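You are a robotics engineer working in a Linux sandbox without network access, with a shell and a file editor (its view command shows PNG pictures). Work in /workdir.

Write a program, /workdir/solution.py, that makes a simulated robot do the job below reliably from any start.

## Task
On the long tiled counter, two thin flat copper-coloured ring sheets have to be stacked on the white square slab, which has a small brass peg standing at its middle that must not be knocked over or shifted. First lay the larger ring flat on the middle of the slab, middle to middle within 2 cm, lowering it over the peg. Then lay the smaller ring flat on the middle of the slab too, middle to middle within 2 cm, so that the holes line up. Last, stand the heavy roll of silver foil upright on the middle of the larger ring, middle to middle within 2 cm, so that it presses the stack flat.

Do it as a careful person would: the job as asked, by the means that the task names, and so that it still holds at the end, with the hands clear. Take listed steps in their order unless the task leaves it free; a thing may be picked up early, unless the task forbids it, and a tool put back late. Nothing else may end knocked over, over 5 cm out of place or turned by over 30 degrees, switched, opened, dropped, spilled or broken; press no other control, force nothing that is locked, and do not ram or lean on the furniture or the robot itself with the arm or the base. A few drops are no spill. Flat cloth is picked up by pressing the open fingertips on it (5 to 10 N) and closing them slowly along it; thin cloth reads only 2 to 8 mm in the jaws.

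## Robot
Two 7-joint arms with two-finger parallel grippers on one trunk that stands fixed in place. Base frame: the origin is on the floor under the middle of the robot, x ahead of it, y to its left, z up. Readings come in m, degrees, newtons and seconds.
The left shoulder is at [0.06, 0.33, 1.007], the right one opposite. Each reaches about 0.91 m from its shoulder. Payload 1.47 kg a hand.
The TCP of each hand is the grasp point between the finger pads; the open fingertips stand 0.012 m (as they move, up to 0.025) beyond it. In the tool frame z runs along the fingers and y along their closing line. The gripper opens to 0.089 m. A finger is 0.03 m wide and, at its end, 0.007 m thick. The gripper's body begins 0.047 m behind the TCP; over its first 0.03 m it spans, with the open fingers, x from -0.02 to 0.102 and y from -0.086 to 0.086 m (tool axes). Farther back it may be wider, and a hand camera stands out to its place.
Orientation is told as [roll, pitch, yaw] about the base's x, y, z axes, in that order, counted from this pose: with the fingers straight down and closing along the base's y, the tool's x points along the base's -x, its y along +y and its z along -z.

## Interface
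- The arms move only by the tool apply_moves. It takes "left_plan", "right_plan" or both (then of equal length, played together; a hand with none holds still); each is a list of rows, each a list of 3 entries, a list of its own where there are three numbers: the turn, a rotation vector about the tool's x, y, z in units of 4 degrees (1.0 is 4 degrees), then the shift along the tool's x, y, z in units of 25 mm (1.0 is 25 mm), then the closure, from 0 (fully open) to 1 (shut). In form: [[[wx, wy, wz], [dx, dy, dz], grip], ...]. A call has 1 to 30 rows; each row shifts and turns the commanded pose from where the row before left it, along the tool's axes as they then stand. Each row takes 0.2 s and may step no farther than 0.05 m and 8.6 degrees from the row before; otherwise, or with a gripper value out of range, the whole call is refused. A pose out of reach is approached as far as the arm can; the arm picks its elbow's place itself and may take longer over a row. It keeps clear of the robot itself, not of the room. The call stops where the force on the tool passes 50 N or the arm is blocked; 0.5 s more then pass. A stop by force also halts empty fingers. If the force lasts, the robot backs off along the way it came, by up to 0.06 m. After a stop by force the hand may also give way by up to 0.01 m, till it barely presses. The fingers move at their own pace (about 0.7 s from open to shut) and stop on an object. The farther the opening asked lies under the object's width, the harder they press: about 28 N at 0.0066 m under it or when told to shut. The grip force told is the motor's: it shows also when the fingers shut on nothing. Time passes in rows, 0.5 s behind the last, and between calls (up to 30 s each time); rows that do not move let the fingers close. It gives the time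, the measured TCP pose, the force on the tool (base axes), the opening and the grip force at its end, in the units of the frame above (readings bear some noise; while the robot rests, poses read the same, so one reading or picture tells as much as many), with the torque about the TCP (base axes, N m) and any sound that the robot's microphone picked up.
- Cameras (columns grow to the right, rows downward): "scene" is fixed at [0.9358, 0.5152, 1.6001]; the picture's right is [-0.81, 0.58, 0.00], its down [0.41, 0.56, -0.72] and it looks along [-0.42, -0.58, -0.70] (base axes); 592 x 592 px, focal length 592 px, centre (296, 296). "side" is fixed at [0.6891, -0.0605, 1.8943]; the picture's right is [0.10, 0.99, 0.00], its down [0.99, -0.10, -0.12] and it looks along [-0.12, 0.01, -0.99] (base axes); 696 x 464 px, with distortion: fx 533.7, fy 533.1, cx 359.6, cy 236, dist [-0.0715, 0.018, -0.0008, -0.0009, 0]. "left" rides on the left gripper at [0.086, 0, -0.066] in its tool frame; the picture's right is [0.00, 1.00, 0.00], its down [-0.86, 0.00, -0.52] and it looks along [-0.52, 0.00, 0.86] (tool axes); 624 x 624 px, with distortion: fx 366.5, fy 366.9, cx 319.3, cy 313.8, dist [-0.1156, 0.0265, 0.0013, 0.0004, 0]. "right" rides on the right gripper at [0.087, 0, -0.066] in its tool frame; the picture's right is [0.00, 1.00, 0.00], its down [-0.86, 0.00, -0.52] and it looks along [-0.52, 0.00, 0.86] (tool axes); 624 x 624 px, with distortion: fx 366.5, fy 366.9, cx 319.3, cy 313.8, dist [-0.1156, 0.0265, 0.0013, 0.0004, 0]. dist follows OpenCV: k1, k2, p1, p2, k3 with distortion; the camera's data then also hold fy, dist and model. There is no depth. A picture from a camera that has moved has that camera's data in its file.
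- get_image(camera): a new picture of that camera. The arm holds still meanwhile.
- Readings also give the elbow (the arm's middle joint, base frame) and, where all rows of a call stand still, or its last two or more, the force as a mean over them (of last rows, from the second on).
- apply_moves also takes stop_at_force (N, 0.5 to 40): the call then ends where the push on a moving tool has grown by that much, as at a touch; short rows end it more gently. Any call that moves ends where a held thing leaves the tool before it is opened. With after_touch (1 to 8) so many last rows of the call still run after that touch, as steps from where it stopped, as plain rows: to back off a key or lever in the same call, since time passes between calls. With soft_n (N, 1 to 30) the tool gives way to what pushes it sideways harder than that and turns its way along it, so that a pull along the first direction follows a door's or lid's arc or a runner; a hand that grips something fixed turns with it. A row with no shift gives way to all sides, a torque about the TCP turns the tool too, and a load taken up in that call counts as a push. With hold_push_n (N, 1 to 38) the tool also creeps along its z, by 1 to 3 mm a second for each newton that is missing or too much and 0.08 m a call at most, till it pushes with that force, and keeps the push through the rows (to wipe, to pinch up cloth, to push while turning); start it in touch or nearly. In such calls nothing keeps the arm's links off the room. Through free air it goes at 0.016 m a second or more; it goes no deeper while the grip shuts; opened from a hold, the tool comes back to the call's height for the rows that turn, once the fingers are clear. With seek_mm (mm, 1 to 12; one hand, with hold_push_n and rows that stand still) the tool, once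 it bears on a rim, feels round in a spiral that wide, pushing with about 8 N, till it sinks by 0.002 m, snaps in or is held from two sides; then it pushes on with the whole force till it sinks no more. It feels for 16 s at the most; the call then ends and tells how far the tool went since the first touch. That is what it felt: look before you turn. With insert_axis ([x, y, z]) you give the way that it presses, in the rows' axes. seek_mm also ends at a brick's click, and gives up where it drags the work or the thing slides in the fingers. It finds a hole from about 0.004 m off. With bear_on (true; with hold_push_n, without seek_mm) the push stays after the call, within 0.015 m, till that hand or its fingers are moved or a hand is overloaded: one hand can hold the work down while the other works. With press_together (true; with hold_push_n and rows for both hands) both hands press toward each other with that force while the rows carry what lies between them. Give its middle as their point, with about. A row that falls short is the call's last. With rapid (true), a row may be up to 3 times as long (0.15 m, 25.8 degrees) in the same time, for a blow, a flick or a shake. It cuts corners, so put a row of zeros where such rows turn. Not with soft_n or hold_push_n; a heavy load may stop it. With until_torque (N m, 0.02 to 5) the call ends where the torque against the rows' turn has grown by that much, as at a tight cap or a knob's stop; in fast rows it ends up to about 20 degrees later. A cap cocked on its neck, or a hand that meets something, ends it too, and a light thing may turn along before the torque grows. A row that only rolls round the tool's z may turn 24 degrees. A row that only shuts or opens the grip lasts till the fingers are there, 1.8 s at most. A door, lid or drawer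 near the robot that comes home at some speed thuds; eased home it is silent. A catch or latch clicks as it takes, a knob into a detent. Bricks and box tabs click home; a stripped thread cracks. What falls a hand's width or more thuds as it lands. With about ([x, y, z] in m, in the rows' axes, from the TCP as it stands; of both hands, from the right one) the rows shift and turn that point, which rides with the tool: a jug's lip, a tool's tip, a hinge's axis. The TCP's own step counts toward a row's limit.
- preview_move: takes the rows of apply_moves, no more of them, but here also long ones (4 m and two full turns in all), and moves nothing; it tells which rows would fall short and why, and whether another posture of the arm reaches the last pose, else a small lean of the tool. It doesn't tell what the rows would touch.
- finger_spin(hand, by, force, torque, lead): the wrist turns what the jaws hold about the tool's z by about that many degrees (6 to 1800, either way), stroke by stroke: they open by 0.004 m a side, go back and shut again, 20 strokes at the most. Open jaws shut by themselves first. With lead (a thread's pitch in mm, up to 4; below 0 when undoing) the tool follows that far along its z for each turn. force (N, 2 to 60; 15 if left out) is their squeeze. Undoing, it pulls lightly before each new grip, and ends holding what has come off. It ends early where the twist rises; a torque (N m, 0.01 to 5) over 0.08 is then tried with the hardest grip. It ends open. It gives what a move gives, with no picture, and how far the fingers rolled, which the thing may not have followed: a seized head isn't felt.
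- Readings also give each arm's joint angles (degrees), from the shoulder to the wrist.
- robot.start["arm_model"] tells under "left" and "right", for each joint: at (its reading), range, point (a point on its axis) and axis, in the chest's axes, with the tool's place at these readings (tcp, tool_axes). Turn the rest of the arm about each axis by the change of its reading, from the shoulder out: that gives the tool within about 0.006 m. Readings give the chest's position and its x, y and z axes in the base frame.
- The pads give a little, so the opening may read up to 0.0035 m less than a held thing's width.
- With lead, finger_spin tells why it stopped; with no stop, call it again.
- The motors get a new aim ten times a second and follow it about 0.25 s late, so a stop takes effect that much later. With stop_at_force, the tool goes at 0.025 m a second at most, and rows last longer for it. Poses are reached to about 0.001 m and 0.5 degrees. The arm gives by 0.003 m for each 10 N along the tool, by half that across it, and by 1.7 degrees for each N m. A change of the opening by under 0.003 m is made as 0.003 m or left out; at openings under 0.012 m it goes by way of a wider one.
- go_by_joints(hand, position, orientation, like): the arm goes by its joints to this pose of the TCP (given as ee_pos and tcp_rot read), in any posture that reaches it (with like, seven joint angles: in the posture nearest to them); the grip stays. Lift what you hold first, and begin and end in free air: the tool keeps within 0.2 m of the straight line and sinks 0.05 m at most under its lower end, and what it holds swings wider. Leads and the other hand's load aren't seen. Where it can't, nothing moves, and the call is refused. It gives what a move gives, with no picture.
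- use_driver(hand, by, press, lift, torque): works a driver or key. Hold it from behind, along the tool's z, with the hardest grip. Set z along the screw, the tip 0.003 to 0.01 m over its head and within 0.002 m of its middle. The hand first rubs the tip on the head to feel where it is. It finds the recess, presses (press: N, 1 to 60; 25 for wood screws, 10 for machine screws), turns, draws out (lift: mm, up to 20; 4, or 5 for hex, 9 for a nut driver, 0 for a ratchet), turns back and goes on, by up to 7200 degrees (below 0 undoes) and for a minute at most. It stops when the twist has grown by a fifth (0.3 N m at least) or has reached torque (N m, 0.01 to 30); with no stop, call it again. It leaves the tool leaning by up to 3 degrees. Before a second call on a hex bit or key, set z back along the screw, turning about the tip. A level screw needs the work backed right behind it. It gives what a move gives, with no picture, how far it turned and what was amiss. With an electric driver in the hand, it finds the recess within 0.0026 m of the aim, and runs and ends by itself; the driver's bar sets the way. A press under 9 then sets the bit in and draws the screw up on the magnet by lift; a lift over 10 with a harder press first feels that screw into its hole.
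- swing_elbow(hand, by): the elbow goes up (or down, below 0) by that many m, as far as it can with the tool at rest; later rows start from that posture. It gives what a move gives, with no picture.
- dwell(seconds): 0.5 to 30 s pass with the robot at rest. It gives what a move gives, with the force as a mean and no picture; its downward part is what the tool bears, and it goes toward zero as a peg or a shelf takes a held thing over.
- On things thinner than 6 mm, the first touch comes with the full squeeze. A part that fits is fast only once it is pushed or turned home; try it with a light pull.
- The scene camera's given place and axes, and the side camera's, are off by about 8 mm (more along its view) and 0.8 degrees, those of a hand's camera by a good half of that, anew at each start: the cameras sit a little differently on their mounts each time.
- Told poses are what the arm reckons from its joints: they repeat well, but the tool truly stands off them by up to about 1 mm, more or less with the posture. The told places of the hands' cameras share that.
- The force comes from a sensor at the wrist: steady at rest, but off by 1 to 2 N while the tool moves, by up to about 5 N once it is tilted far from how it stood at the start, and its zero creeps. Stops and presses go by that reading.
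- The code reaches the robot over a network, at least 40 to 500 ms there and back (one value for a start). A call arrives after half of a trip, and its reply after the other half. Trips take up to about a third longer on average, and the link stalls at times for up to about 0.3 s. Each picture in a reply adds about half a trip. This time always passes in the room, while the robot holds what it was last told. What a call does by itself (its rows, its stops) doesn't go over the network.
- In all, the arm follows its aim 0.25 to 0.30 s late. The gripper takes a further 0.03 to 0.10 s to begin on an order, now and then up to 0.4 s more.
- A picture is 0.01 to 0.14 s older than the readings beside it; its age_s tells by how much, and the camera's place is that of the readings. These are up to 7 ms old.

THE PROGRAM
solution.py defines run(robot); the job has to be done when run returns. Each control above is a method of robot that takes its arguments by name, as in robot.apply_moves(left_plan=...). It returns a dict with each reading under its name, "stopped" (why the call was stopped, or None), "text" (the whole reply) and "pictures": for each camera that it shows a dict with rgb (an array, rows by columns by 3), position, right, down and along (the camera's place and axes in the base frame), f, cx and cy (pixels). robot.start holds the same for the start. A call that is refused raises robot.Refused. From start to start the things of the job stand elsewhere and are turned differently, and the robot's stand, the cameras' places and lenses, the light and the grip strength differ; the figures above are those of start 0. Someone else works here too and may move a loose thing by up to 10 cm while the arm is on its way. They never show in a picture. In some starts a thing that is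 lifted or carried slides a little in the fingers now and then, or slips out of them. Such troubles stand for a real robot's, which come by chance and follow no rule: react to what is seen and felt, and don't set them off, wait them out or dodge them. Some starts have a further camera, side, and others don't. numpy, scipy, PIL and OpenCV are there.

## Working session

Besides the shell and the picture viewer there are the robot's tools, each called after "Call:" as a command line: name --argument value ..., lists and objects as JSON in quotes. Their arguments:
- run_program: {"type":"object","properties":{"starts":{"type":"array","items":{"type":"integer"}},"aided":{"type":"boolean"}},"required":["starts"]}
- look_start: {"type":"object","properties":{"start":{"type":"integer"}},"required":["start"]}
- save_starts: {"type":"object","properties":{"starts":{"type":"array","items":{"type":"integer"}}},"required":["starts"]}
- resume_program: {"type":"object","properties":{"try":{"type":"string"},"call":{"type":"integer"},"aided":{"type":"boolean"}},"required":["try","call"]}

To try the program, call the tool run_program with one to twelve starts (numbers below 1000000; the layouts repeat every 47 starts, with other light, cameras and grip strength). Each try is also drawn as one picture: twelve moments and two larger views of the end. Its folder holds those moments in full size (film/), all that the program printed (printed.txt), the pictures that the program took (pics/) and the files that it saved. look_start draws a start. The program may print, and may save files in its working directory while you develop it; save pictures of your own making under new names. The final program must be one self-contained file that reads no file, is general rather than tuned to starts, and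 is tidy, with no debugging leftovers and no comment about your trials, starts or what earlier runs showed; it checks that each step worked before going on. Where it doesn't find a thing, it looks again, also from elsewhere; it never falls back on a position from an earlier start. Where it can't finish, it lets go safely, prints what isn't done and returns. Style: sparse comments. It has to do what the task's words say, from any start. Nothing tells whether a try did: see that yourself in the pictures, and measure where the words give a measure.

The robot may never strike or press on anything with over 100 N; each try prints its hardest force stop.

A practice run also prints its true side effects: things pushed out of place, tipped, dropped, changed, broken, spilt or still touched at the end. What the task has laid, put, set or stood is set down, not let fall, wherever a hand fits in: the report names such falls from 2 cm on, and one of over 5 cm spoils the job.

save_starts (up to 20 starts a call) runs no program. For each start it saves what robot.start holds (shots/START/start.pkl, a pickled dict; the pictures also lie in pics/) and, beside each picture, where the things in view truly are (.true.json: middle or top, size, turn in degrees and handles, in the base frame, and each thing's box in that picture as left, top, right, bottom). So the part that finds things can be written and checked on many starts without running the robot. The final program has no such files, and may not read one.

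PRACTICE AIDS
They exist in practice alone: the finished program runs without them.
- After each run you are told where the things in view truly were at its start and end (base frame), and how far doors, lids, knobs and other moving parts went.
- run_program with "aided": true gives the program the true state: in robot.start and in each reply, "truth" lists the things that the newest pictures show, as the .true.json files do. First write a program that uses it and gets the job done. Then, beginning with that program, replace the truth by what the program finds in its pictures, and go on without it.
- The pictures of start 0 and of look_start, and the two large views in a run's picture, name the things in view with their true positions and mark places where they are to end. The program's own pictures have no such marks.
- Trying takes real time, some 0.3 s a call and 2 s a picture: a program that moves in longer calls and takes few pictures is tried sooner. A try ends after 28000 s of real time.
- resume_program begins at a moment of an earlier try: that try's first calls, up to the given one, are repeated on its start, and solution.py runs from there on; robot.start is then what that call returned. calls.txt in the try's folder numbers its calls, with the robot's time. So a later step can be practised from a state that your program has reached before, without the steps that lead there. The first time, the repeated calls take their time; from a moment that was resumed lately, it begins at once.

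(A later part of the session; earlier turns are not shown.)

```bash
cd /workdir; cat src/a_vision.py
```

```text
"""Stack two copper rings and a roll of foil over the peg on the slab."""
from collections import namedtuple
from contextlib import suppress
from copy import copy
from itertools import cycle, islice

import cv2
import numpy as np
from scipy.ndimage import distance_transform_edt, gaussian_filter1d, map_coordinates
from scipy.optimize import least_squares
from scipy.spatial.transform import Rotation

Part = namedtuple('Part', 'name outer inner height')
LARGE = Part('large ring', 0.0497, 0.026, 0.003)
SMALL = Part('small ring', 0.0357, 0.010, 0.003)
ROLL = Part('foil roll', 0.050, 0.0178, 0.065)
PEG = Part('peg', 0.007, 0.0, 0.021)
PARTS = (LARGE, SMALL, ROLL)
SLAB_HALF = np.array([0.13, 0.10])
SLAB_HEIGHT = 0.012

UP = np.array([0.0, 0.0, 1.0])
DOWN = np.diag([-1.0, 1.0, -1.0])
OPEN = 0.089

# A part's place: the middle of its top face and that face's normal.
Place = namedtuple('Place', 'top normal')


class Trouble(Exception):
    """A step did not work."""


class Stuck(Trouble):
    """A step did not work, and trying it again is unlikely to help."""


def norm(v):
    return np.linalg.norm(v, axis=-1)


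def unit(v):
    return np.asarray(v, float) / max(norm(v), 1e-9)


def heading(degrees):
    return np.array([np.cos(np.radians(degrees)), np.sin(np.radians(degrees)), 0.0])


def bearing(v):
    return np.degrees(np.arctan2(v[1], v[0]))


def flat(v):
    return np.array([v[0], v[1], 0.0])


def at_height(v, z):
    return np.array([v[0], v[1], z])


def tilt_of(normal):
    return np.degrees(np.arccos(np.clip(normal[2], -1, 1)))


def axes_of(normal):
    x, y, z = normal
    return np.array([[1 - x * x / (1 + z), -x * y / (1 + z), x],
                     [-x * y / (1 + z), 1 - y * y / (1 + z), y],
                     [-x, -y, z]])


def leaning(toward, degrees):
    return UP * np.cos(np.radians(degrees)) - heading(toward) * np.sin(np.radians(degrees))


def circle(count):
    angle = np.arange(count) * 2 * np.pi / count
    return np.column_stack([np.cos(angle), np.sin(angle), 0 * angle])


# ---------------------------------------------------------------- seeing

class View:
    def __init__(self, picture):
        rgb = np.asarray(picture['rgb'], np.float32)
        self.position = np.array(picture['position'], float)
        self.axes = np.column_stack([picture['right'], picture['down'], picture['along']])
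        self.focal = np.array([picture['f'], picture.get('fy', picture['f'])], float)
        self.middle = np.array([picture['cx'], picture['cy']], float)
        self.dist = np.array(picture.get('dist', np.zeros(5)), float)
        grey = rgb.mean(axis=2)
        low, high = np.percentile(grey, [55, 90])
        white = np.median(rgb[(grey >= low) & (grey <= high)], axis=0)
        red, green, blue = np.moveaxis(rgb / white, 2, 0)
        self.grey = (red + green + blue) / 3
        self.blue = blue
        self.brown = red - blue
        self.warm = (red - blue) / (red + blue + 0.1)
        self.yellow = (green - blue - 0.6 * (red - green)) / (self.grey + 0.05)
        self.masked = np.zeros_like(self.grey)

    def pixels(self, local):
        depth = np.where(local[..., 2] > 0.01, local[..., 2], np.nan)
        x, y = local[..., 0] / depth, local[..., 1] / depth
        k1, k2, p1, p2, k3 = self.dist
        r = x * x + y * y
        gain = np.where(r < 3, 1 + r * (k1 + r * (k2 + r * k3)), np.nan)
        bent = [x * gain + 2 * p1 * x * y + p2 * (r + 2 * x * x), y * gain + 2 * p2 * x * y + p1 * (r + 2 * y * y)]
        return np.nan_to_num(self.middle + self.focal * np.stack(bent, -1), nan=-99)

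    def project(self, points):
        return self.pixels((points - self.position) @ self.axes)

    def sample(self, layer, points):
        return read(layer, self.project(points))

    def mask(self, ring, top):
        """Mark a known ring, so that it is not taken for a piece of another that overlaps it."""
        rims = [self.project(top + circle(48) * radius) for radius in (ring.outer + 0.002, ring.inner - 0.002)]
        if (rims[0] != -99).all():
            cv2.fillPoly(self.masked, np.int32(rims), 1)


def read(layer, pixels):
    return map_coordinates(layer, [pixels[..., 1], pixels[..., 0]], order=1, cval=np.nan)


def peaks(profiles, border):
    """Place and worth of each row's highest point, between its samples."""
    rows = np.arange(len(profiles))
    values = np.nan_to_num(profiles)
    best = values[:, border:-border].argmax(axis=1) + border
    before, top, after = (values[rows, best + k] for k in (-1, 0, 1))
    good = (top > before) & (top >= after) & np.isfinite(profiles).all(axis=1)
    return best, 0.5 * (before - after) / np.minimum(before - 2 * top + after, -1e-9), good


def finger_outline():
    """Points on the open fingers' outline as the hand camera sees it, with the way out of the finger."""
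    edges = [((-11, 0, 9.6), (11, 0, 9.6), (0, 0, 1)), ((-14, 0, 6), (-14, 0, -20), (-1, 0, 0)),
             ((16, 2.3, 8.9), (16, 5.7, 8.9), (0, 0, 1)), ((16, 7, 7), (16, 7, -5), (0, 1, 0)),
             ((16, 8.2, -10), (16, 8.2, -27), (0, 1, 0))]
    points = np.vstack([np.linspace(a, b, 10) for a, b, _ in edges]) / 1000 + [0, 0.0444, 0]
    out = np.repeat([o for _, _, o in edges], 10, axis=0)
    return np.vstack([points, points * [1, -1, 1]]), np.vstack([out, out * [1, -1, 1]])


def fit_mount(view, position, axes):
    """The hand camera's true place in the tool frame, from where it sees the open fingers."""
    points, out = finger_outline()

    def seen(x, where):
        return view.pixels((where - position - x[:3]) @ (Rotation.from_rotvec(x[3:]).as_matrix() @ axes))

    light = np.log(cv2.GaussianBlur(view.grey, (0, 0), 0.8) + 0.1)
    centre = seen(np.zeros(6), points)
    tangent = np.gradient(centre.reshape(-1, 10, 2), axis=1).reshape(-1, 2)
    across = tangent[:, ::-1] * [1, -1] / norm(tangent)[:, None]
    across *= np.sign(((seen(np.zeros(6), points + out * 0.001) - centre) * across).sum(axis=1))[:, None]
    steps = np.arange(-9, 10) * 0.0015
    shifts = np.stack(np.meshgrid(steps, steps, steps), -1).reshape(-1, 1, 3)
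    pixels = view.pixels((points - position - shifts) @ axes)
    contrast = np.nan_to_num(read(light, pixels + 4 * across) - read(light, pixels - 4 * across))
    x = np.r_[shifts[contrast.mean(axis=1).argmax(), 0], 0, 0, 0]
    for reach in (9, 7, 4):
        steps = np.arange(-reach, reach + 0.1, 0.5)
        centre = seen(x, points)
        profiles = read(view.grey, centre[:, None] + steps[:, None] * across[:, None])
        slope = gaussian_filter1d(profiles, 1.5, axis=1, order=1)
        best, fraction, good = peaks(slope, 2)
        good &= np.nan_to_num(slope).max(axis=1) > 0.03
        edge = centre + (steps[best] + 0.5 * fraction)[:, None] * across

        def misses(x):
            off = ((seen(x, points) - edge) * across).sum(axis=1)[good]
            return np.r_[off, x[:3] / 0.004, x[3:] / 0.0007]

        x = x + least_squares(lambda d: misses(x + d), np.zeros(6), loss='soft_l1', f_scale=0.7, x_scale=0.001).x
    if (abs(misses(x)[:-6]) < 1.5).sum() < 0.7 * len(points):
        return None
    return position + x[:3], Rotation.from_rotvec(x[3:]).as_matrix() @ axes


def band_mean(layer, known, inner, outer, step):
    size = int(outer / step) + 1
    radius = np.hypot(*np.mgrid[-size:size + 1, -size:size + 1]) * step
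    kernel = np.clip((outer - radius) / step + 0.5, 0, 1) * (np.clip((radius - inner) / step + 0.5, 0, 1) if inner else 1)
    kernel = (kernel / kernel.sum()).astype(np.float32)
    return cv2.filter2D(np.where(known, layer, 0).astype(np.float32), -1, kernel, borderType=cv2.BORDER_CONSTANT)


def spot(view, part, centre, half, step=0.002, normal=UP):
    """The likeliest middle of a part on a plane, and how well it matches, up to 1."""
    wide = np.add(half, part.outer + 0.03)
    a, b = np.mgrid[-wide[0]:wide[0]:step, -wide[1]:wide[1]:step]
    grid = centre + np.stack([a, b, 0 * a], -1) @ axes_of(normal).T
    pixels = view.project(grid)
    warm = read(view.warm, pixels)
    known = np.isfinite(warm)
    copper = np.clip((warm - 0.10) / 0.12, 0, 1)

    def mean(layer, inner, outer):
        return band_mean(layer, known, inner, outer, step)

    if part is PEG:
        brass = np.clip((read(view.yellow, pixels) - 0.1) / 0.2, 0, 1) * copper
        bright = np.clip(read(view.grey, pixels) / 0.6, 0, 1)
        score = mean(brass, 0, 0.007) * mean(bright, 0.018, 0.024) - 2 * mean(brass, 0.018, 0.034)
    elif part is ROLL:
        card, grey = np.clip((warm - 0.04) / 0.1, 0, 1), read(view.grey, pixels)
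        bore = np.maximum(mean(grey, 0, 0.012), mean(grey, 0, 0.005))
        dark = np.clip((0.75 - bore / np.maximum(mean(grey, 0.016, 0.020), 0.01)) / 0.2, 0, 1)
        plain = np.clip((grey - 0.1) / 0.2, 0, 1) * (1 - card)
        score = mean(card, 0.015, 0.019) * dark * mean(plain, 0.026, 0.040) ** 2
    else:
        bright = np.clip((read(view.grey, pixels) - 0.2) / 0.15, 0, 1)
        stray = copper * (1 - read(view.masked, pixels))
        score = (mean(copper * bright, part.inner + 0.003, part.outer - 0.003)
                 - 0.7 * mean(stray, max(0, part.inner - 0.012), part.inner - 0.003)
                 - mean(stray, part.outer + 0.003, part.outer + 0.010))
    score[(abs(a) > half[0]) | (abs(b) > half[1])] = -1
    best = np.unravel_index(score.argmax(), score.shape)
    return grid[best], float(score[best])


def trace(view, part, place, reach):
    """Sight lines that graze a part's rims, each with its rim's radius and depth under the top."""
    spokes = circle(90) @ axes_of(place.normal).T
    steps = np.arange(-reach - 0.002, reach + 0.002, 0.00025)
    rows, found, count = np.arange(len(spokes)), [], 0
    for radius, out in [(part.inner, 1)] if part is ROLL else [(part.outer, 1), (part.inner, -1)]:
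        wall_shows = ((view.position - place.top - radius * spokes) * spokes).sum(axis=1) * out > 0
        depth = np.where(wall_shows & (part is not ROLL), part.height, 0)
        rim = place.top - depth[:, None] * place.normal
        pixels = view.project(rim[:, None] + spokes[:, None] * (radius + out * steps)[:, None])
        warm = read(view.warm, pixels)
        if part is ROLL:
            brown = gaussian_filter1d(read(view.brown, pixels), 3, axis=1)
            best, fraction, good = peaks(brown, 8)
            good &= (warm[rows, best] > 0.2) & (brown[rows, best] > 1.1 * brown[rows, best - 8])
        else:
            blue = read(view.blue, pixels)
            best, fraction, good = peaks(gaussian_filter1d(blue, 2, axis=1, order=1), 8)
            good &= (warm[rows, best - 8] > 0.15) & (blue[rows, best + 8] > 1.25 * blue[rows, best - 8])
            good &= warm[rows, best + 8] < warm[rows, best - 8] - 0.08
        points = rim + spokes * (radius + out * (steps[best] + 0.00025 * fraction))[:, None]
        good &= view.sample(view.masked, points) == 0
        count += (~(view.sample(view.masked, rim + spokes * radius) > 0)).sum()
        found.append(np.column_stack([points - view.position, 0 * depth + radius, depth])[good])
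    return np.vstack(found), max(count, len(spokes))


def fit_part(view, part, guess, freedom=3, reach=0.006):
    """Fit a ring or the roll's core: 2 keeps it in its plane, 3 frees its height, 5 its tilt too."""
    place = guess
    for span in (reach, 0.003, 0.002):
        lines, count = trace(view, part, place, span)
        if len(lines) < 0.25 * count:
            return None
        frame = axes_of(place.normal)

        def moved(x):
            x = np.r_[x, np.zeros(5 - len(x))]
            return Place(place.top + frame @ x[:3], unit(frame @ [x[3] * 20, x[4] * 20, 1]))

        def misses(x):
            top, normal = moved(x)
            far = ((top - view.position) @ normal - lines[:, 4]) / (lines[:, :3] @ normal)
            hit = view.position + lines[:, :3] * far[:, None] + lines[:, 4:] * normal
            return np.r_[norm(hit - top) - lines[:, 3], 0.01 * x]

        fit = least_squares(misses, np.zeros(freedom), loss='cauchy', f_scale=0.0005, x_scale=0.001)
        place = moved(fit.x)
    return place if (abs(fit.fun[:-freedom]) < 0.0007).sum() > 0.33 * count else None


def fit_peg(view, top):
    """Slide a model of the peg until its outline lies on the edge of the brass."""
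    rim = circle(48)
    model = np.vstack([rim * 0.0068 - UP * PEG.height, rim * 0.0068 - UP * 0.008, rim * 0.0036 - UP * 0.001])
    pixels = view.project(top + model)
    hull = cv2.convexHull(pixels.astype(np.float32), returnPoints=False)[:, 0]
    if pixels.min() < 0 or len(hull) < 8:
        return None
    hull = np.r_[hull, hull[0]]
    length = np.r_[0, np.cumsum(norm(np.diff(pixels[hull], axis=0)))]
    outline = np.column_stack([np.interp(np.arange(48) * length[-1] / 48, length, axis) for axis in model[hull].T])
    pixels = view.project(top + outline)
    across = (np.roll(pixels, -1, axis=0) - np.roll(pixels, 1, axis=0))[:, ::-1] * [1, -1]
    across *= np.sign(((pixels - pixels.mean(axis=0)) * across).sum()) / norm(across)[:, None]
    brass = cv2.GaussianBlur(view.yellow + 0.3 * view.warm, (0, 0), 0.6)
    millimetre = 0.001 * view.focal[0] / norm(top - view.position)

    def contrast(shifts):
        pixels = view.project(top + outline + shifts[:, None])
        reach = max(1.2, 0.7 * millimetre) * across
        return np.nan_to_num(read(brass, pixels - reach) - read(brass, pixels + reach))

    best = np.zeros(3)
    for step in (0.0006, 0.0001):
        shifts = best + np.moveaxis(np.mgrid[-9:10, -9:10, 0:1], 0, -1).reshape(-1, 3) * step
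        best = shifts[contrast(shifts).mean(axis=1).argmax()]
    return top + best if (contrast(best[None]) > 0.07).mean() > 0.6 else None


def slide_to(view, point, z):
    return view.position + (point - view.position) * (z - view.position[2]) / (point[2] - view.position[2])


def slab_turn(views, middle):
    """The bearing of the slab's long side, from the edges that the pictures show round its middle."""
    along = np.linspace(-0.9, 0.9, 19)[:, None, None]
    across = np.arange(-0.02, 0.021, 0.002)[None, :, None]

    def contrast(view, turn):
        total = 0
        for side in range(4):
            out, way = heading(turn + 90 * side), heading(turn + 90 * side + 90)
            points = middle + out * (SLAB_HALF[side % 2] + across) + way * SLAB_HALF[1 - side % 2] * along
            step = -np.diff(view.sample(view.grey, points), axis=1)
            total += np.clip(np.nan_to_num(step), -0.04, 0.04).mean(axis=0).max()
        return total

    return max(range(0, 180, 2), key=lambda turn: sum(contrast(view, turn) for view in views))


def looks_bare(view, points):
    return (view.sample(view.grey, points) > 0.6) & (abs(view.sample(view.warm, points)) < 0.12)
```

```bash
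cd /workdir; cat src/d_job.py
```

```text
# ---------------------------------------------------------------- the job

SURE = {LARGE: 0.75, SMALL: 0.75, ROLL: 0.6, PEG: 0.5}
LIKELY = {LARGE: 0.45, SMALL: 0.5, ROLL: 0.35, PEG: 0.3}
WHOLE_COUNTER = (np.array([0.7, 0, 0]), (0.4, 0.8))


class Job:
    def __init__(self, robot):
        self.robot = robot
        self.arms = {name: Arm(robot, name) for name in SHOULDERS}
        self.fixed = {name: np.zeros(3) for name in robot.start['pictures'] if name not in SHOULDERS}
        self.bench = Bench()
        self.slab_known = False
        self.parked = set()
        self.spins = cycle((180, 110, 250))

    # ------------------------------------------------------------ finding

    def fixed_view(self, name):
        view = View(self.robot.get_image(camera=name)['pictures'][name])
        view.position += self.fixed[name]
        return view

    def find_counter(self, views):
        """The rings' known sizes tell how far away the counter is."""
        middle, half = WHOLE_COUNTER
        heights = []
        for view in views:
            for part in (LARGE, SMALL):
                finds = [spot(view, part, at_height(middle, z), half, 0.004) for z in np.arange(0.7, 1.06, 0.05)]
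                top, score = max(finds, key=lambda find: find[1])
                place = score > SURE[part] and fit_part(view, part, Place(top, UP))
                if place:
                    heights.append(place.top[2] - part.height)
        if heights:
            self.bench.counter = float(np.median(heights))

    def sight(self, view, part, least, area=WHOLE_COUNTER):
        bench = self.bench
        level = bench.slab + PEG.height / 2 if part is PEG else bench.counter + part.height
        top, score = spot(view, part, at_height(area[0], level), area[1])
        return at_height(top, level + PEG.height / 2 * (part is PEG)) if score > least[part] else None

    def note(self, views, parts, least):
        """Take each part's place from the first view that shows it; tell which ones were not seen."""
        missing = []
        for part in parts:
            top = next((top for view in views if (top := self.sight(view, part, least)) is not None), None)
            if top is None:
                missing.append(part)
            else:
                self.bench.places[part] = Place(top, UP)
        return missing

    def sweep(self):
        """Views from the hands, high over the counter."""
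        for hand, y in (('left', 0.45), ('left', 0.1), ('right', -0.1), ('right', -0.45)):
            at = np.array([0.56, y, 1.2])
            toward = azimuth(hand, at)
            yield self.visit(hand, Pose(at, toward - 180, leaning(toward, 35))).look()

    def search(self, parts):
        """Look for things again: with the hands out of the fixed cameras' way, then from the hands."""
        self.park(*SHOULDERS)
        views = [self.fixed_view(name) for name in self.fixed]
        missing = self.note(views, parts, SURE)
        for view in self.sweep() if missing else []:
            views.insert(0, view)
            missing = self.note([view], missing, SURE)
            if not missing:
                break
        missing = self.note(views, missing, LIKELY)
        if missing:
            raise Stuck('cannot find the ' + ', '.join(part.name for part in missing))

    def survey(self):
        bench, pictures = self.bench, self.robot.start['pictures']
        near = [arm.view_of(pictures[name]) for name, arm in self.arms.items() if name in pictures]
        far = {name: View(pictures[name]) for name in self.fixed}
        self.find_counter(near + list(far.values()))
        if bench.counter is None:
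            near = list(self.sweep())
            self.find_counter(near)
        if bench.counter is None:
            raise Trouble('cannot find the rings')
        missing = self.note(near, PARTS + (PEG,), SURE)
        for name, view in far.items():
            seen = [(place.top, self.sight(view, part, SURE)) for part, place in bench.places.items()]
            errors = [true - top for true, top in seen if top is not None and norm(true - top) < 0.07]
            if errors:
                self.fixed[name] = np.median(errors, axis=0)
                view.position += self.fixed[name]
        missing = self.note(list(far.values()), missing, SURE)
        if missing:
            self.search(missing)
        for view in near + list(far.values()):
            bench.note_bare(view)
        self.examine_slab(near + list(far.values()))

    def find_peg(self, view, half):
        top = self.sight(view, PEG, LIKELY, (self.bench.peg, (half, half)))
        return None if top is None else fit_peg(view, top)

    def measure_peg(self, view):
        top = self.find_peg(view, 0.14)
        if top is not None:
            self.bench.places[PEG] = Place(top, UP)
        return top is not None

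    def examine_slab(self, views):
        bench = self.bench
        for spin in (180, 110, 250):
            hand = min(SHOULDERS, key=lambda hand: norm(flat(bench.peg - SHOULDERS[hand])))
            view = self.look_at(hand, bench.peg, azimuth(hand, bench.peg) - spin)
            if self.measure_peg(view):
                bench.turn, self.slab_known = slab_turn(views + [view], at_height(bench.peg, bench.slab)), True
                return
            self.search([PEG])
        raise Stuck('cannot make out the peg')

    def measure(self, view, part, half=0.14):
        """The place of a part that lies near where it was last seen."""
        bench, known = self.bench, self.bench.places[part]
        if part is SMALL:
            view.mask(LARGE, bench.places[LARGE].top)
        top, score = spot(view, part, known.top, (half, half), normal=known.normal)
        place = fit_part(view, part, Place(top, known.normal), 5) if score > LIKELY[part] / 2 else None
        if place and part is ROLL:
            rest = bench.nearest_rest(part, place)
            if norm(rest.top - place.top) < 0.012 or not self.may_lean(part, place):
                return fit_part(view, part, Place(slide_to(view, place.top, rest.top[2]), rest.normal), 2)
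        if place is None or (tilt_of(place.normal) > 2.5 and self.may_lean(part, place)):
            return place
        return fit_part(view, part, Place(place.top, UP))

    def may_lean(self, part, place):
        over_edge = 0 < self.bench.off_slab(place.top) < part.outer + 0.015
        return over_edge or norm(flat(place.top - self.bench.peg)) < part.outer + LARGE.outer + 0.015

    def watch_others(self, view, busy):
        """Someone may have moved a thing that the hand has to get past."""
        for part in PARTS:
            if part is not busy and part not in self.bench.stack:
                known = self.bench.places[part].top
                top = self.sight(view, part, SURE, (known, (0.15, 0.15)))
                if top is not None and norm(flat(top - known)) > 0.04 * norm(view.position - top):
                    self.bench.places[part] = Place(top, UP)

    def glance(self, busy):
        near_roll = norm(flat(self.bench.places[ROLL].top - self.bench.places[busy].top)) < 0.35
        if busy is not ROLL and near_roll:
            for name in list(self.fixed)[:1]:
                self.watch_others(self.fixed_view(name), busy)

    def examine(self, hand, part, yaw):
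        bench = self.bench
        view = self.look_at(hand, bench.places[part].top, yaw)
        if self.lies_stacked(view, part):
            return
        place = self.measure(view, part)
        if place is None:
            self.search([part])
            raise Trouble('it was not where it had been')
        if part is not ROLL and bench.off_slab(place.top) > part.outer and abs(place.top[2] - part.height - bench.counter) < 0.03:
            bench.set_counter(place.top[2] - part.height)
        bench.places[part] = place
        self.watch_others(view, part)

    def lies_stacked(self, view, part):
        """If the part lies flat round the peg, count it as stacked."""
        bench = self.bench
        top = at_height(bench.peg, bench.stack_top + part.height)
        if part is SMALL:
            peg = self.find_peg(view, 0.02)
            top = top if peg is None else at_height(peg, top[2])
            cover, beyond = (view.sample(view.warm, top + circle(36) * radius) > 0.25 for radius in (0.016, 0.064))
            good = peg is not None and cover.mean() > 0.9 and beyond.mean() < 0.1
        else:
            guess, score = spot(view, part, top, (0.045, 0.045))
            place = score > LIKELY[part] and fit_part(view, part, Place(guess, UP))
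            good = place and abs(place.top[2] - top[2]) < (0.008 if part is ROLL else 0.005)
            top = slide_to(view, place.top, top[2]) if good else top
            good = good and norm(flat(top - bench.peg)) < 0.015
        if good:
            bench.places[part] = Place(top, UP)
            bench.stack.append(part)
        return bool(good)

    # ------------------------------------------------------------ getting about

    def rise(self, arm, first=0.0):
        """Back out along the fingers, then go up clear of everything."""
        if first:
            arm.move(arm.pose.back(first), step=0.006)
        if self.bench.counter is not None and arm.pose.at[2] < self.bench.counter + 0.115:
            below = at_height(arm.pose.points(np.array([0.02, 0, 0.02])), self.bench.counter)
            arm.move(self.bench.lookout(arm.name, below, arm.pose.yaw) or arm.pose.shifted(UP * 0.1), step=0.02)

    def park(self, *hands):
        for hand in hands:
            if hand not in self.parked:
                arm, at = self.arms[hand], np.array([0.36, 1.5 * SHOULDERS[hand][1], 1.17])
                self.rise(arm)
                toward = azimuth(hand, at)
                arm.move(Pose(at, np.clip(arm.pose.yaw, toward - 300, toward - 60), UP), opening=OPEN)
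                if arm.twist > 30:
                    arm.untwist()
                self.parked.add(hand)

    def visit(self, hand, pose, opening=None):
        if pose is None:
            raise Trouble('it is out of reach')
        arm = self.arms[hand]
        self.park(*(other for other in SHOULDERS if other != hand))
        self.parked.discard(hand)
        self.rise(arm)
        if arm.twist < 90:
            arm.move(pose, opening=opening)
        if arm.twist > 70:
            self.park(hand)
            self.parked.discard(hand)
            arm.move(pose, opening=opening)
        return arm

    def look_at(self, hand, point, yaw):
        return self.visit(hand, self.bench.lookout(hand, point, yaw), OPEN).look()

    # ------------------------------------------------------------ handling

    def close_in(self, step, part, opening, lift):
        """Stop just short of the step's pose, look once more and correct the aim."""
        bench, before = self.bench, self.bench.places[part]
        arm = self.visit(step.hand, bench.lookout(step.hand, before.top, step.pose.yaw), opening)
        if arm.move(step.pose.shifted(lift), step=0.005, guard=8):
            raise Trouble('something is in the way')
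        view = arm.look()
        place = self.measure(view, part, 0.03) or self.measure(view, part)
        if place is None:
            raise Trouble('it is no longer there')
        bench.places[part] = place
        if norm(flat(place.top - before.top)) > 0.008:
            raise Trouble('it has been moved')
        pose = step.pose.shifted(place.top - before.top)
        arm.settle_on(pose.shifted(lift))
        return arm, pose

    def enter_core(self, arm, pose):
        """The finger is nearly as wide as the core: where it meets the rim, try a little to either side."""
        for aside in (0, 0.002, -0.002):
            aim = pose.shifted(pose.axes[:, 0] * aside)
            if aside:
                arm.settle_on(aim.back(STANDOFF[ROLL]))
            if not arm.move(aim, step=0.004, guard=6):
                return aim
        raise Trouble('the finger missed the core')

    def take(self, step):
        grip, part = step.grip, step.grip.part
        least, most = HELD_WIDTH[part]
        self.bench.tried.append(step.pose)
        arm, pose = self.close_in(step, part, grip.opening, step.pose.up * STANDOFF[part])
        self.glance(part)
        if part is ROLL:
            pose = self.enter_core(arm, pose)
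            arm.set_fingers(0.03, rows=6)
        elif arm.move(pose.back(-0.003), step=0.002, guard=3):
            if (arm.pose.at - pose.at) @ pose.up > 0.005:
                raise Trouble('the fingers came down on something')
            arm.move(arm.pose.back(-0.001), pressing=True)
        arm.set_fingers(least - 0.006)
        if not least < arm.width < most:
            arm.set_fingers(grip.opening)
            raise Trouble('the fingers did not get hold of it')
        deeper = 0 if part is ROLL else tip_length(arm.width) - tip_length(grip.opening)
        arm.grip = grip._replace(opening=arm.width, top=grip.top + UP * deeper)
        way = self.bench.way_out(pose, arm.grip)
        arm.origin = way[-1]
        arm.move(*way, step=0.012)
        self.check_hold(arm)
        return arm

    def check_hold(self, arm):
        least, most = HELD_WIDTH[arm.grip.part]
        if not least < arm.width < most:
            arm.grip, arm.lost = None, arm.grip
            raise Trouble('it slipped out of the fingers')

    def measure_held(self, arm, view):
        grip, tool, part = arm.grip, arm.measured(), arm.grip.part
        self.check_hold(arm)
        guess = Place(tool.points(grip.top), tool.axes @ grip.normal)
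        place = fit_part(view, part, guess, 5)
        if place is None:
            sags = np.arange(-0.005, 0.035, 0.005) if part is ROLL else [0]
            finds = [spot(view, part, guess.top - tool.up * sag, (0.01, 0.01), normal=guess.normal) for sag in sags]
            fits = (fit_part(view, part, guess._replace(top=top), 5) for top, _ in sorted(finds, key=lambda find: -find[1]))
            place = next(filter(None, fits), None)
        if place and np.degrees(norm(place.normal - tool.up)) < 4:
            place = fit_part(view, part, Place(place.top, tool.up))
        if place:
            arm.grip = grip._replace(top=(place.top - tool.at) @ tool.axes, normal=place.normal @ tool.axes)
        return bool(place)

    def check_seat(self, arm):
        view = arm.look()
        if not self.measure_held(arm, view):
            raise Trouble('cannot see how it lies in the fingers')
        if arm.grip.part is ROLL and arm.grip.top[2] > 0.004:
            raise Trouble('it has sagged in the fingers')
        return view

    def carry(self, arm, route, watchful=True):
        """Carry gently; the roll can sag in the fingers unfelt, so it is looked at on the way."""
        if not route:
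            raise Trouble('there is no clear way')
        way = [pose for a, b in zip([arm.pose] + route, route) for pose in a.toward(b, 0.012, 4)]
        stalls = 0
        while way:
            leg = way[:6] if watchful and arm.grip.part is ROLL and len(way) > 7 else way
            poses = [self.bench.low(pose, arm.grip) for pose in [arm.pose] + leg]
            jolted = arm.move(*poses, step=0.015, guard=5)
            self.check_hold(arm)
            passed = np.argmin([arm.pose.distance(pose) for pose in poses]) if jolted else len(leg)
            way, stalls = way[passed:], stalls + 1 if jolted and passed < 2 else 0
            if stalls > 2:
                raise Trouble('something is in its way')
            if way and watchful:
                self.check_seat(arm)

    def lower(self, arm, floor):
        """Go down to a touch; tell whether it came where the floor is."""
        def height():
            return arm.pose.points(loaded_points(arm.grip))[:, 2].min() - floor

        heavy = arm.grip.part is ROLL
        for _ in range(3 if heavy else 1):
            touched = arm.shift(-UP * (height() + 0.012), step=0.003 if heavy else 0.002, guard=7 if heavy else 3)
            if heavy and height() > 0.004:
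                self.measure_held(arm, arm.look())
            if height() < 0.006:
                return touched
            arm.shift(UP * 0.002)
        return False

    def release(self, arm):
        part, lean, arm.grip = arm.grip.part, tilt_of(arm.pose.up), None
        arm.opening = arm.width - 0.003
        if part is ROLL:
            arm.set_fingers(roll_opening(lean), rows=4 + int(lean / 2))
        else:
            arm.set_fingers(arm.width + 0.006)
        self.rise(arm, STANDOFF[part])

    def bring_to_peg(self, arm):
        """Carry the part to beside the peg and measure both in one picture."""
        bench = self.bench
        for looks in range(5):
            plan = bench.delivery(arm.name, arm.grip, arm.pose)
            if plan is None:
                break
            delivery, route = plan
            if arm.pose.distance(delivery.beside) < 0.02 * looks:
                return delivery
            self.carry(arm, route)
            arm.move(delivery.beside, step=0.012)
            self.slab_known = self.measure_peg(self.check_seat(arm))
            if not self.slab_known:
                raise Trouble('cannot see the peg')
        raise Trouble('there is no way to the peg')

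    def stack(self, step):
        bench, arm, part = self.bench, self.take(step), step.grip.part
        _, _, beside, over = self.bring_to_peg(arm)
        try:
            arm.move(beside, step=0.012)
            arm.settle_on(over)
            if not self.lower(arm, bench.stack_top):
                raise Trouble('it did not go down over the peg')
        except Trouble:
            if arm.grip:
                clear = arm.pose._replace(at=at_height(arm.pose.at, over.at[2] + 0.01))
                arm.move(clear, beside.shifted(UP * 0.01), step=0.008)
            raise
        bench.places[part] = Place(at_height(bench.peg, bench.stack_top + part.height), UP)
        self.release(arm)
        self.examine(arm.name, part, arm.pose.yaw)

    def carry_to(self, arm, pose, watchful=True):
        bench, grip = self.bench, arm.grip
        self.carry(arm, bench.route(arm.name, grip, bench.low(arm.pose, grip), bench.low(pose, grip)), watchful)

    def put_down(self, arm):
        """Set the part down where it is; an early touch has to be felt twice to count."""
        part, top = arm.grip.part, arm.pose.points(arm.grip.top)
        floor = self.bench.support(top)
        self.bench.places[part] = Place(at_height(top, floor + part.height), UP)
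        try:
            if not self.lower(arm, floor):
                self.lower(arm, self.bench.counter)
        finally:
            if arm.grip:
                self.release(arm)

    def drag(self, step, part):
        bench = self.bench
        arm, pose = self.close_in(step, part, step.opening, UP * 0.014)
        before = bench.places[ROLL]
        self.glance(part)
        if bench.places[ROLL] is not before:
            raise Trouble('the roll has been moved')
        if not arm.move(pose.shifted(-UP * 0.007), step=0.002, guard=2.5):
            raise Trouble('the fingertip touched nothing')
        start, way = arm.pose.at, flat(step.end.at - pose.at)
        if step.hooked:
            arm.shift(UP * 0.0008, pressing=True)
            arm.shift(way, step=0.005, guard=12)
        else:
            arm.rub(way, force=7)
        bench.places[part] = Place(bench.places[part].top + flat(arm.pose.at - start), UP)
        arm.shift(UP * 0.014 - unit(way) * 0.002, step=0.007)

    def recover(self, part):
        """Leave nothing in the fingers and get the hand clear."""
        bench = self.bench
        for arm in self.arms.values():
            with suppress(Trouble):
                if arm.grip:
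                    self.carry_to(arm, bench.rest_pose(arm.grip, arm.pose, arm.origin), watchful=False)
            with suppress(Trouble):
                if arm.grip:
                    self.put_down(arm)
            if arm.lost:
                below = arm.pose.points(arm.lost.top)
                bench.places[part], arm.lost = Place(at_height(below, bench.support(below) + part.height), UP), None
            if arm.pose.at[2] < bench.counter + 0.115:
                self.rise(arm, STANDOFF[part])

    def advance(self, part):
        """Look at the part, then do the next step with it."""
        if not self.slab_known:
            self.examine_slab([])
        bench, top = self.bench, self.bench.places[part].top
        step = bench.next_step(part)
        hand = step.hand if step else min(SHOULDERS, key=lambda hand: norm(top - SHOULDERS[hand]))
        self.examine(hand, part, step.pose.yaw if step else azimuth(hand, top) - next(self.spins))
        if part in bench.stack:
            return
        step = bench.next_step(part)
        if step is None:
            raise Stuck('no hand can get at it')
        if isinstance(step, Drag):
            self.drag(step, part)
        elif isinstance(step, Relay):
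            arm = self.take(step)
            self.carry_to(arm, step.end)
            self.put_down(arm)
        else:
            self.stack(step)

    def work(self):
        self.survey()
        for part in PARTS:
            patience = 24
            while part not in self.bench.stack:
                if patience <= 0:
                    return
                patience -= 1
                try:
                    self.advance(part)
                except Trouble as trouble:
                    print(f'{part.name}: {trouble}')
                    patience -= 7 * isinstance(trouble, Stuck)
                    self.recover(part)


def run(robot):
    job = Job(robot)
    for action in (job.work, lambda: job.park(*SHOULDERS)):
        try:
            action()
        except Trouble as trouble:
            print(f'Stopped: {trouble}')
    left = [part.name for part in PARTS if part not in job.bench.stack]
    print('Not stacked: ' + ', '.join(left) if left else 'Both rings and the roll are stacked over the peg.')
```

```bash
cd /workdir; cat src/b_arm.py
```

```text
# ---------------------------------------------------------------- moving

SHOULDERS = {'left': np.array([0.06, 0.33, 1.007]), 'right': np.array([0.06, -0.33, 1.007])}


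class Pose(namedtuple('Pose', 'at yaw up')):
    """A tool pose: the TCP, the unwrapped turn, and the direction opposite to the fingers."""

    @property
    def axes(self):
        c, s, _ = heading(self.yaw)
        return axes_of(self.up) @ np.array([[c, -s, 0], [s, c, 0], [0, 0, 1]]) @ DOWN

    def points(self, local):
        return self.at + local @ self.axes.T

    def shifted(self, by):
        return self._replace(at=self.at + by)

    def back(self, distance):
        return self.shifted(self.up * distance)

    def distance(self, other):
        return norm(self.at - other.at) + abs(self.yaw - other.yaw) / 2000

    def toward(self, goal, step, turn):
        angle = abs(goal.yaw - self.yaw) + np.degrees(norm(goal.up - self.up)) * 1.1
        count = max(1, int(np.ceil(max(norm(goal.at - self.at) / step, angle / turn))))
        return [Pose(self.at + (goal.at - self.at) * t, self.yaw + (goal.yaw - self.yaw) * t,
                     unit(self.up + (goal.up - self.up) * t)) for t in np.arange(1, count + 1) / count]


def pose_with(local, point, yaw, up):
    """The pose that brings a point of the tool frame to a point of the room."""
    return Pose(point - Pose(0, yaw, up).axes @ local, yaw, up)


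def tip_length(opening):
    """The fingers swing on links, so their tips move out as they close."""
    return np.sqrt(0.055 ** 2 - (opening / 2 - 0.009) ** 2) - 0.030


def azimuth(hand, point):
    return bearing(point - SHOULDERS[hand])


def wrist_joint(hand, pose):
    """The last bending joint, from the shoulder; it lies off the tool's axis."""
    flange = pose.back(0.247).at - SHOULDERS[hand]
    return flange - 0.076 * unit(flange - (flange @ pose.up) * pose.up)


def forearm_points(hand, pose):
    joint, side = wrist_joint(hand, pose), heading(azimuth(hand, pose.at) + 90)
    belly = [side * 0.035 - UP * 0.028, -UP * 0.045, -side * 0.035 - UP * 0.028]
    return np.vstack([SHOULDERS[hand] + joint * share + belly for share in np.arange(0.6, 1.06, 0.05)])


def reach_left(hand, pose):
    return 0.6489 - norm(wrist_joint(hand, pose))


def reaches(hand, *poses, spare=0.006):
    return all(reach_left(hand, pose) > spare and 30 < azimuth(hand, pose.at) - pose.yaw < 330 for pose in poses)


class Arm:
    def __init__(self, robot, name):
        self.robot, self.name, self.state = robot, name, robot.start
        self.opening = OPEN
        self.grip, self.lost, self.origin = None, None, None
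        self.senses = np.sign(np.array(robot.start['arm_model'][name]['axis'])[:, 2])
        wrist_roll = self.senses[-1] * self.reading('joint angles')[-1]
        self.pose = self.measured(azimuth(name, self.reading('ee_pos')) - 180 + wrist_roll)
        self.mount_error = None

    def reading(self, key):
        return np.array(self.state[f'{self.name}_{key}'], float)

    @property
    def width(self):
        return float(self.reading('gripper_width'))

    @property
    def twist(self):
        """How far the shoulder is turned from the hand; much of it brings the joint to its stop on a long reach."""
        return abs(self.senses[0] * self.reading('joint angles')[0] - azimuth(self.name, self.pose.at))

    def untwist(self):
        like = self.reading('joint angles') * [0, 0, 0, 1, 0, 1, 1]
        like[0] = self.senses[0] * azimuth(self.name, self.pose.at)
        with suppress(self.robot.Refused):
            self.state = self.robot.go_by_joints(hand=self.name, position=self.reading('ee_pos').tolist(),
                                                 orientation=self.reading('tcp_rot').tolist(), like=like.tolist())
            self.pose = self.measured()

    def measured(self, near_yaw=None):
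        near_yaw = self.pose.yaw if near_yaw is None else near_yaw
        turned = Rotation.from_euler('xyz', self.reading('tcp_rot'), degrees=True).as_matrix()
        yaw = bearing(axes_of(turned[:, 2]).T @ turned[:, 0])
        return Pose(self.reading('ee_pos'), near_yaw + (yaw - near_yaw + 180) % 360 - 180, turned[:, 2])

    def view_of(self, picture):
        """The picture with its camera's place corrected by the mounting error, once that is known."""
        view, tool = View(picture), self.measured()
        if self.mount_error is None and self.width > OPEN - 0.001:
            position, axes = (view.position - tool.at) @ tool.axes, tool.axes.T @ view.axes
            fitted = fit_mount(view, position, axes)
            self.mount_error = fitted and ((fitted[0] - position) @ axes, axes.T @ fitted[1])
        if self.mount_error:
            view.position, view.axes = view.position + view.axes @ self.mount_error[0], view.axes @ self.mount_error[1]
        return view

    def look(self):
        return self.view_of(self.robot.get_image(camera=self.name)['pictures'][self.name])

    def move(self, *goals, step=0.04, turn=8.0, guard=None, opening=None, pressing=False, **options):
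        """Go through the goals; with a guard in newtons, tell whether a touch ended the move."""
        path = [self.pose]
        for goal in goals:
            path += path[-1].toward(goal, step, turn)
        openings = np.linspace(self.opening, self.opening if opening is None else opening, len(path))
        rows = [[(Rotation.from_matrix(a.axes.T @ b.axes).as_rotvec(degrees=True) / 4).tolist(),
                 (a.axes.T @ (b.at - a.at) / 0.025).tolist(), float(np.clip(1 - width / OPEN, 0, 1))]
                for a, b, width in zip(path, path[1:], openings[1:])]
        if guard:
            options['stop_at_force'] = guard
        for first in range(0, len(rows), 30):
            last = min(first + 30, len(rows))
            try:
                self.state = self.robot.apply_moves(**{f'{self.name}_plan': rows[first:last]}, **options)
            except self.robot.Refused as refusal:
                raise Trouble(f'a move was refused: {refusal}') from refusal
            self.opening = openings[last]
            stopped = self.state['stopped']
            short = self.follow(path[first:last + 1], stopped, pressing)
            if stopped and 'left the tool' in stopped:
                if self.grip:
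                    self.grip, self.lost = None, self.grip
                    raise Trouble('it slipped out of the fingers')
                return self.move(*goals[-1:], step=step, turn=turn, guard=guard, opening=opening, pressing=pressing)
            if stopped and guard:
                return True
            if stopped or short:
                raise Trouble(f'the {self.name} arm did not get there: {stopped or "out of reach"}')
        return False

    def follow(self, path, stopped, pressing):
        """Rows count from the commanded pose, which is steadier than its reading: keep track of it."""
        aim = path[-1]
        actual = self.measured((path[0].yaw + aim.yaw) / 2)
        if stopped:
            aim = min((pose for a, b in zip(path, path[1:]) for pose in [a] + a.toward(b, 0.0002, 0.2)), key=actual.distance)
        miss = norm(actual.at - aim.at)
        askew = abs(actual.yaw - aim.yaw) > 1.5 or norm(actual.up - aim.up) > 0.025
        self.pose = actual if not pressing and (miss > 0.003 or askew) else aim
        return not pressing and miss > 0.015

    def shift(self, by, **options):
        return self.move(self.pose.shifted(by), **options)

    def rub(self, by, force):
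        self.shift(by, step=0.004, hold_push_n=force, insert_axis=(-UP @ self.pose.axes).tolist())
        self.pose = self.measured()

    def set_fingers(self, opening, rows=1):
        self.move(*[self.pose] * rows, opening=opening, pressing=True)

    def settle_on(self, goal):
        self.move(goal, step=0.012)
        miss = goal.at - self.measured().at
        if norm(miss) > 0.001:
            self.shift(0.6 * miss)
        if norm(flat(goal.at - self.measured().at)) > 0.003:
            raise Trouble(f'the {self.name} arm did not quite get there')
```

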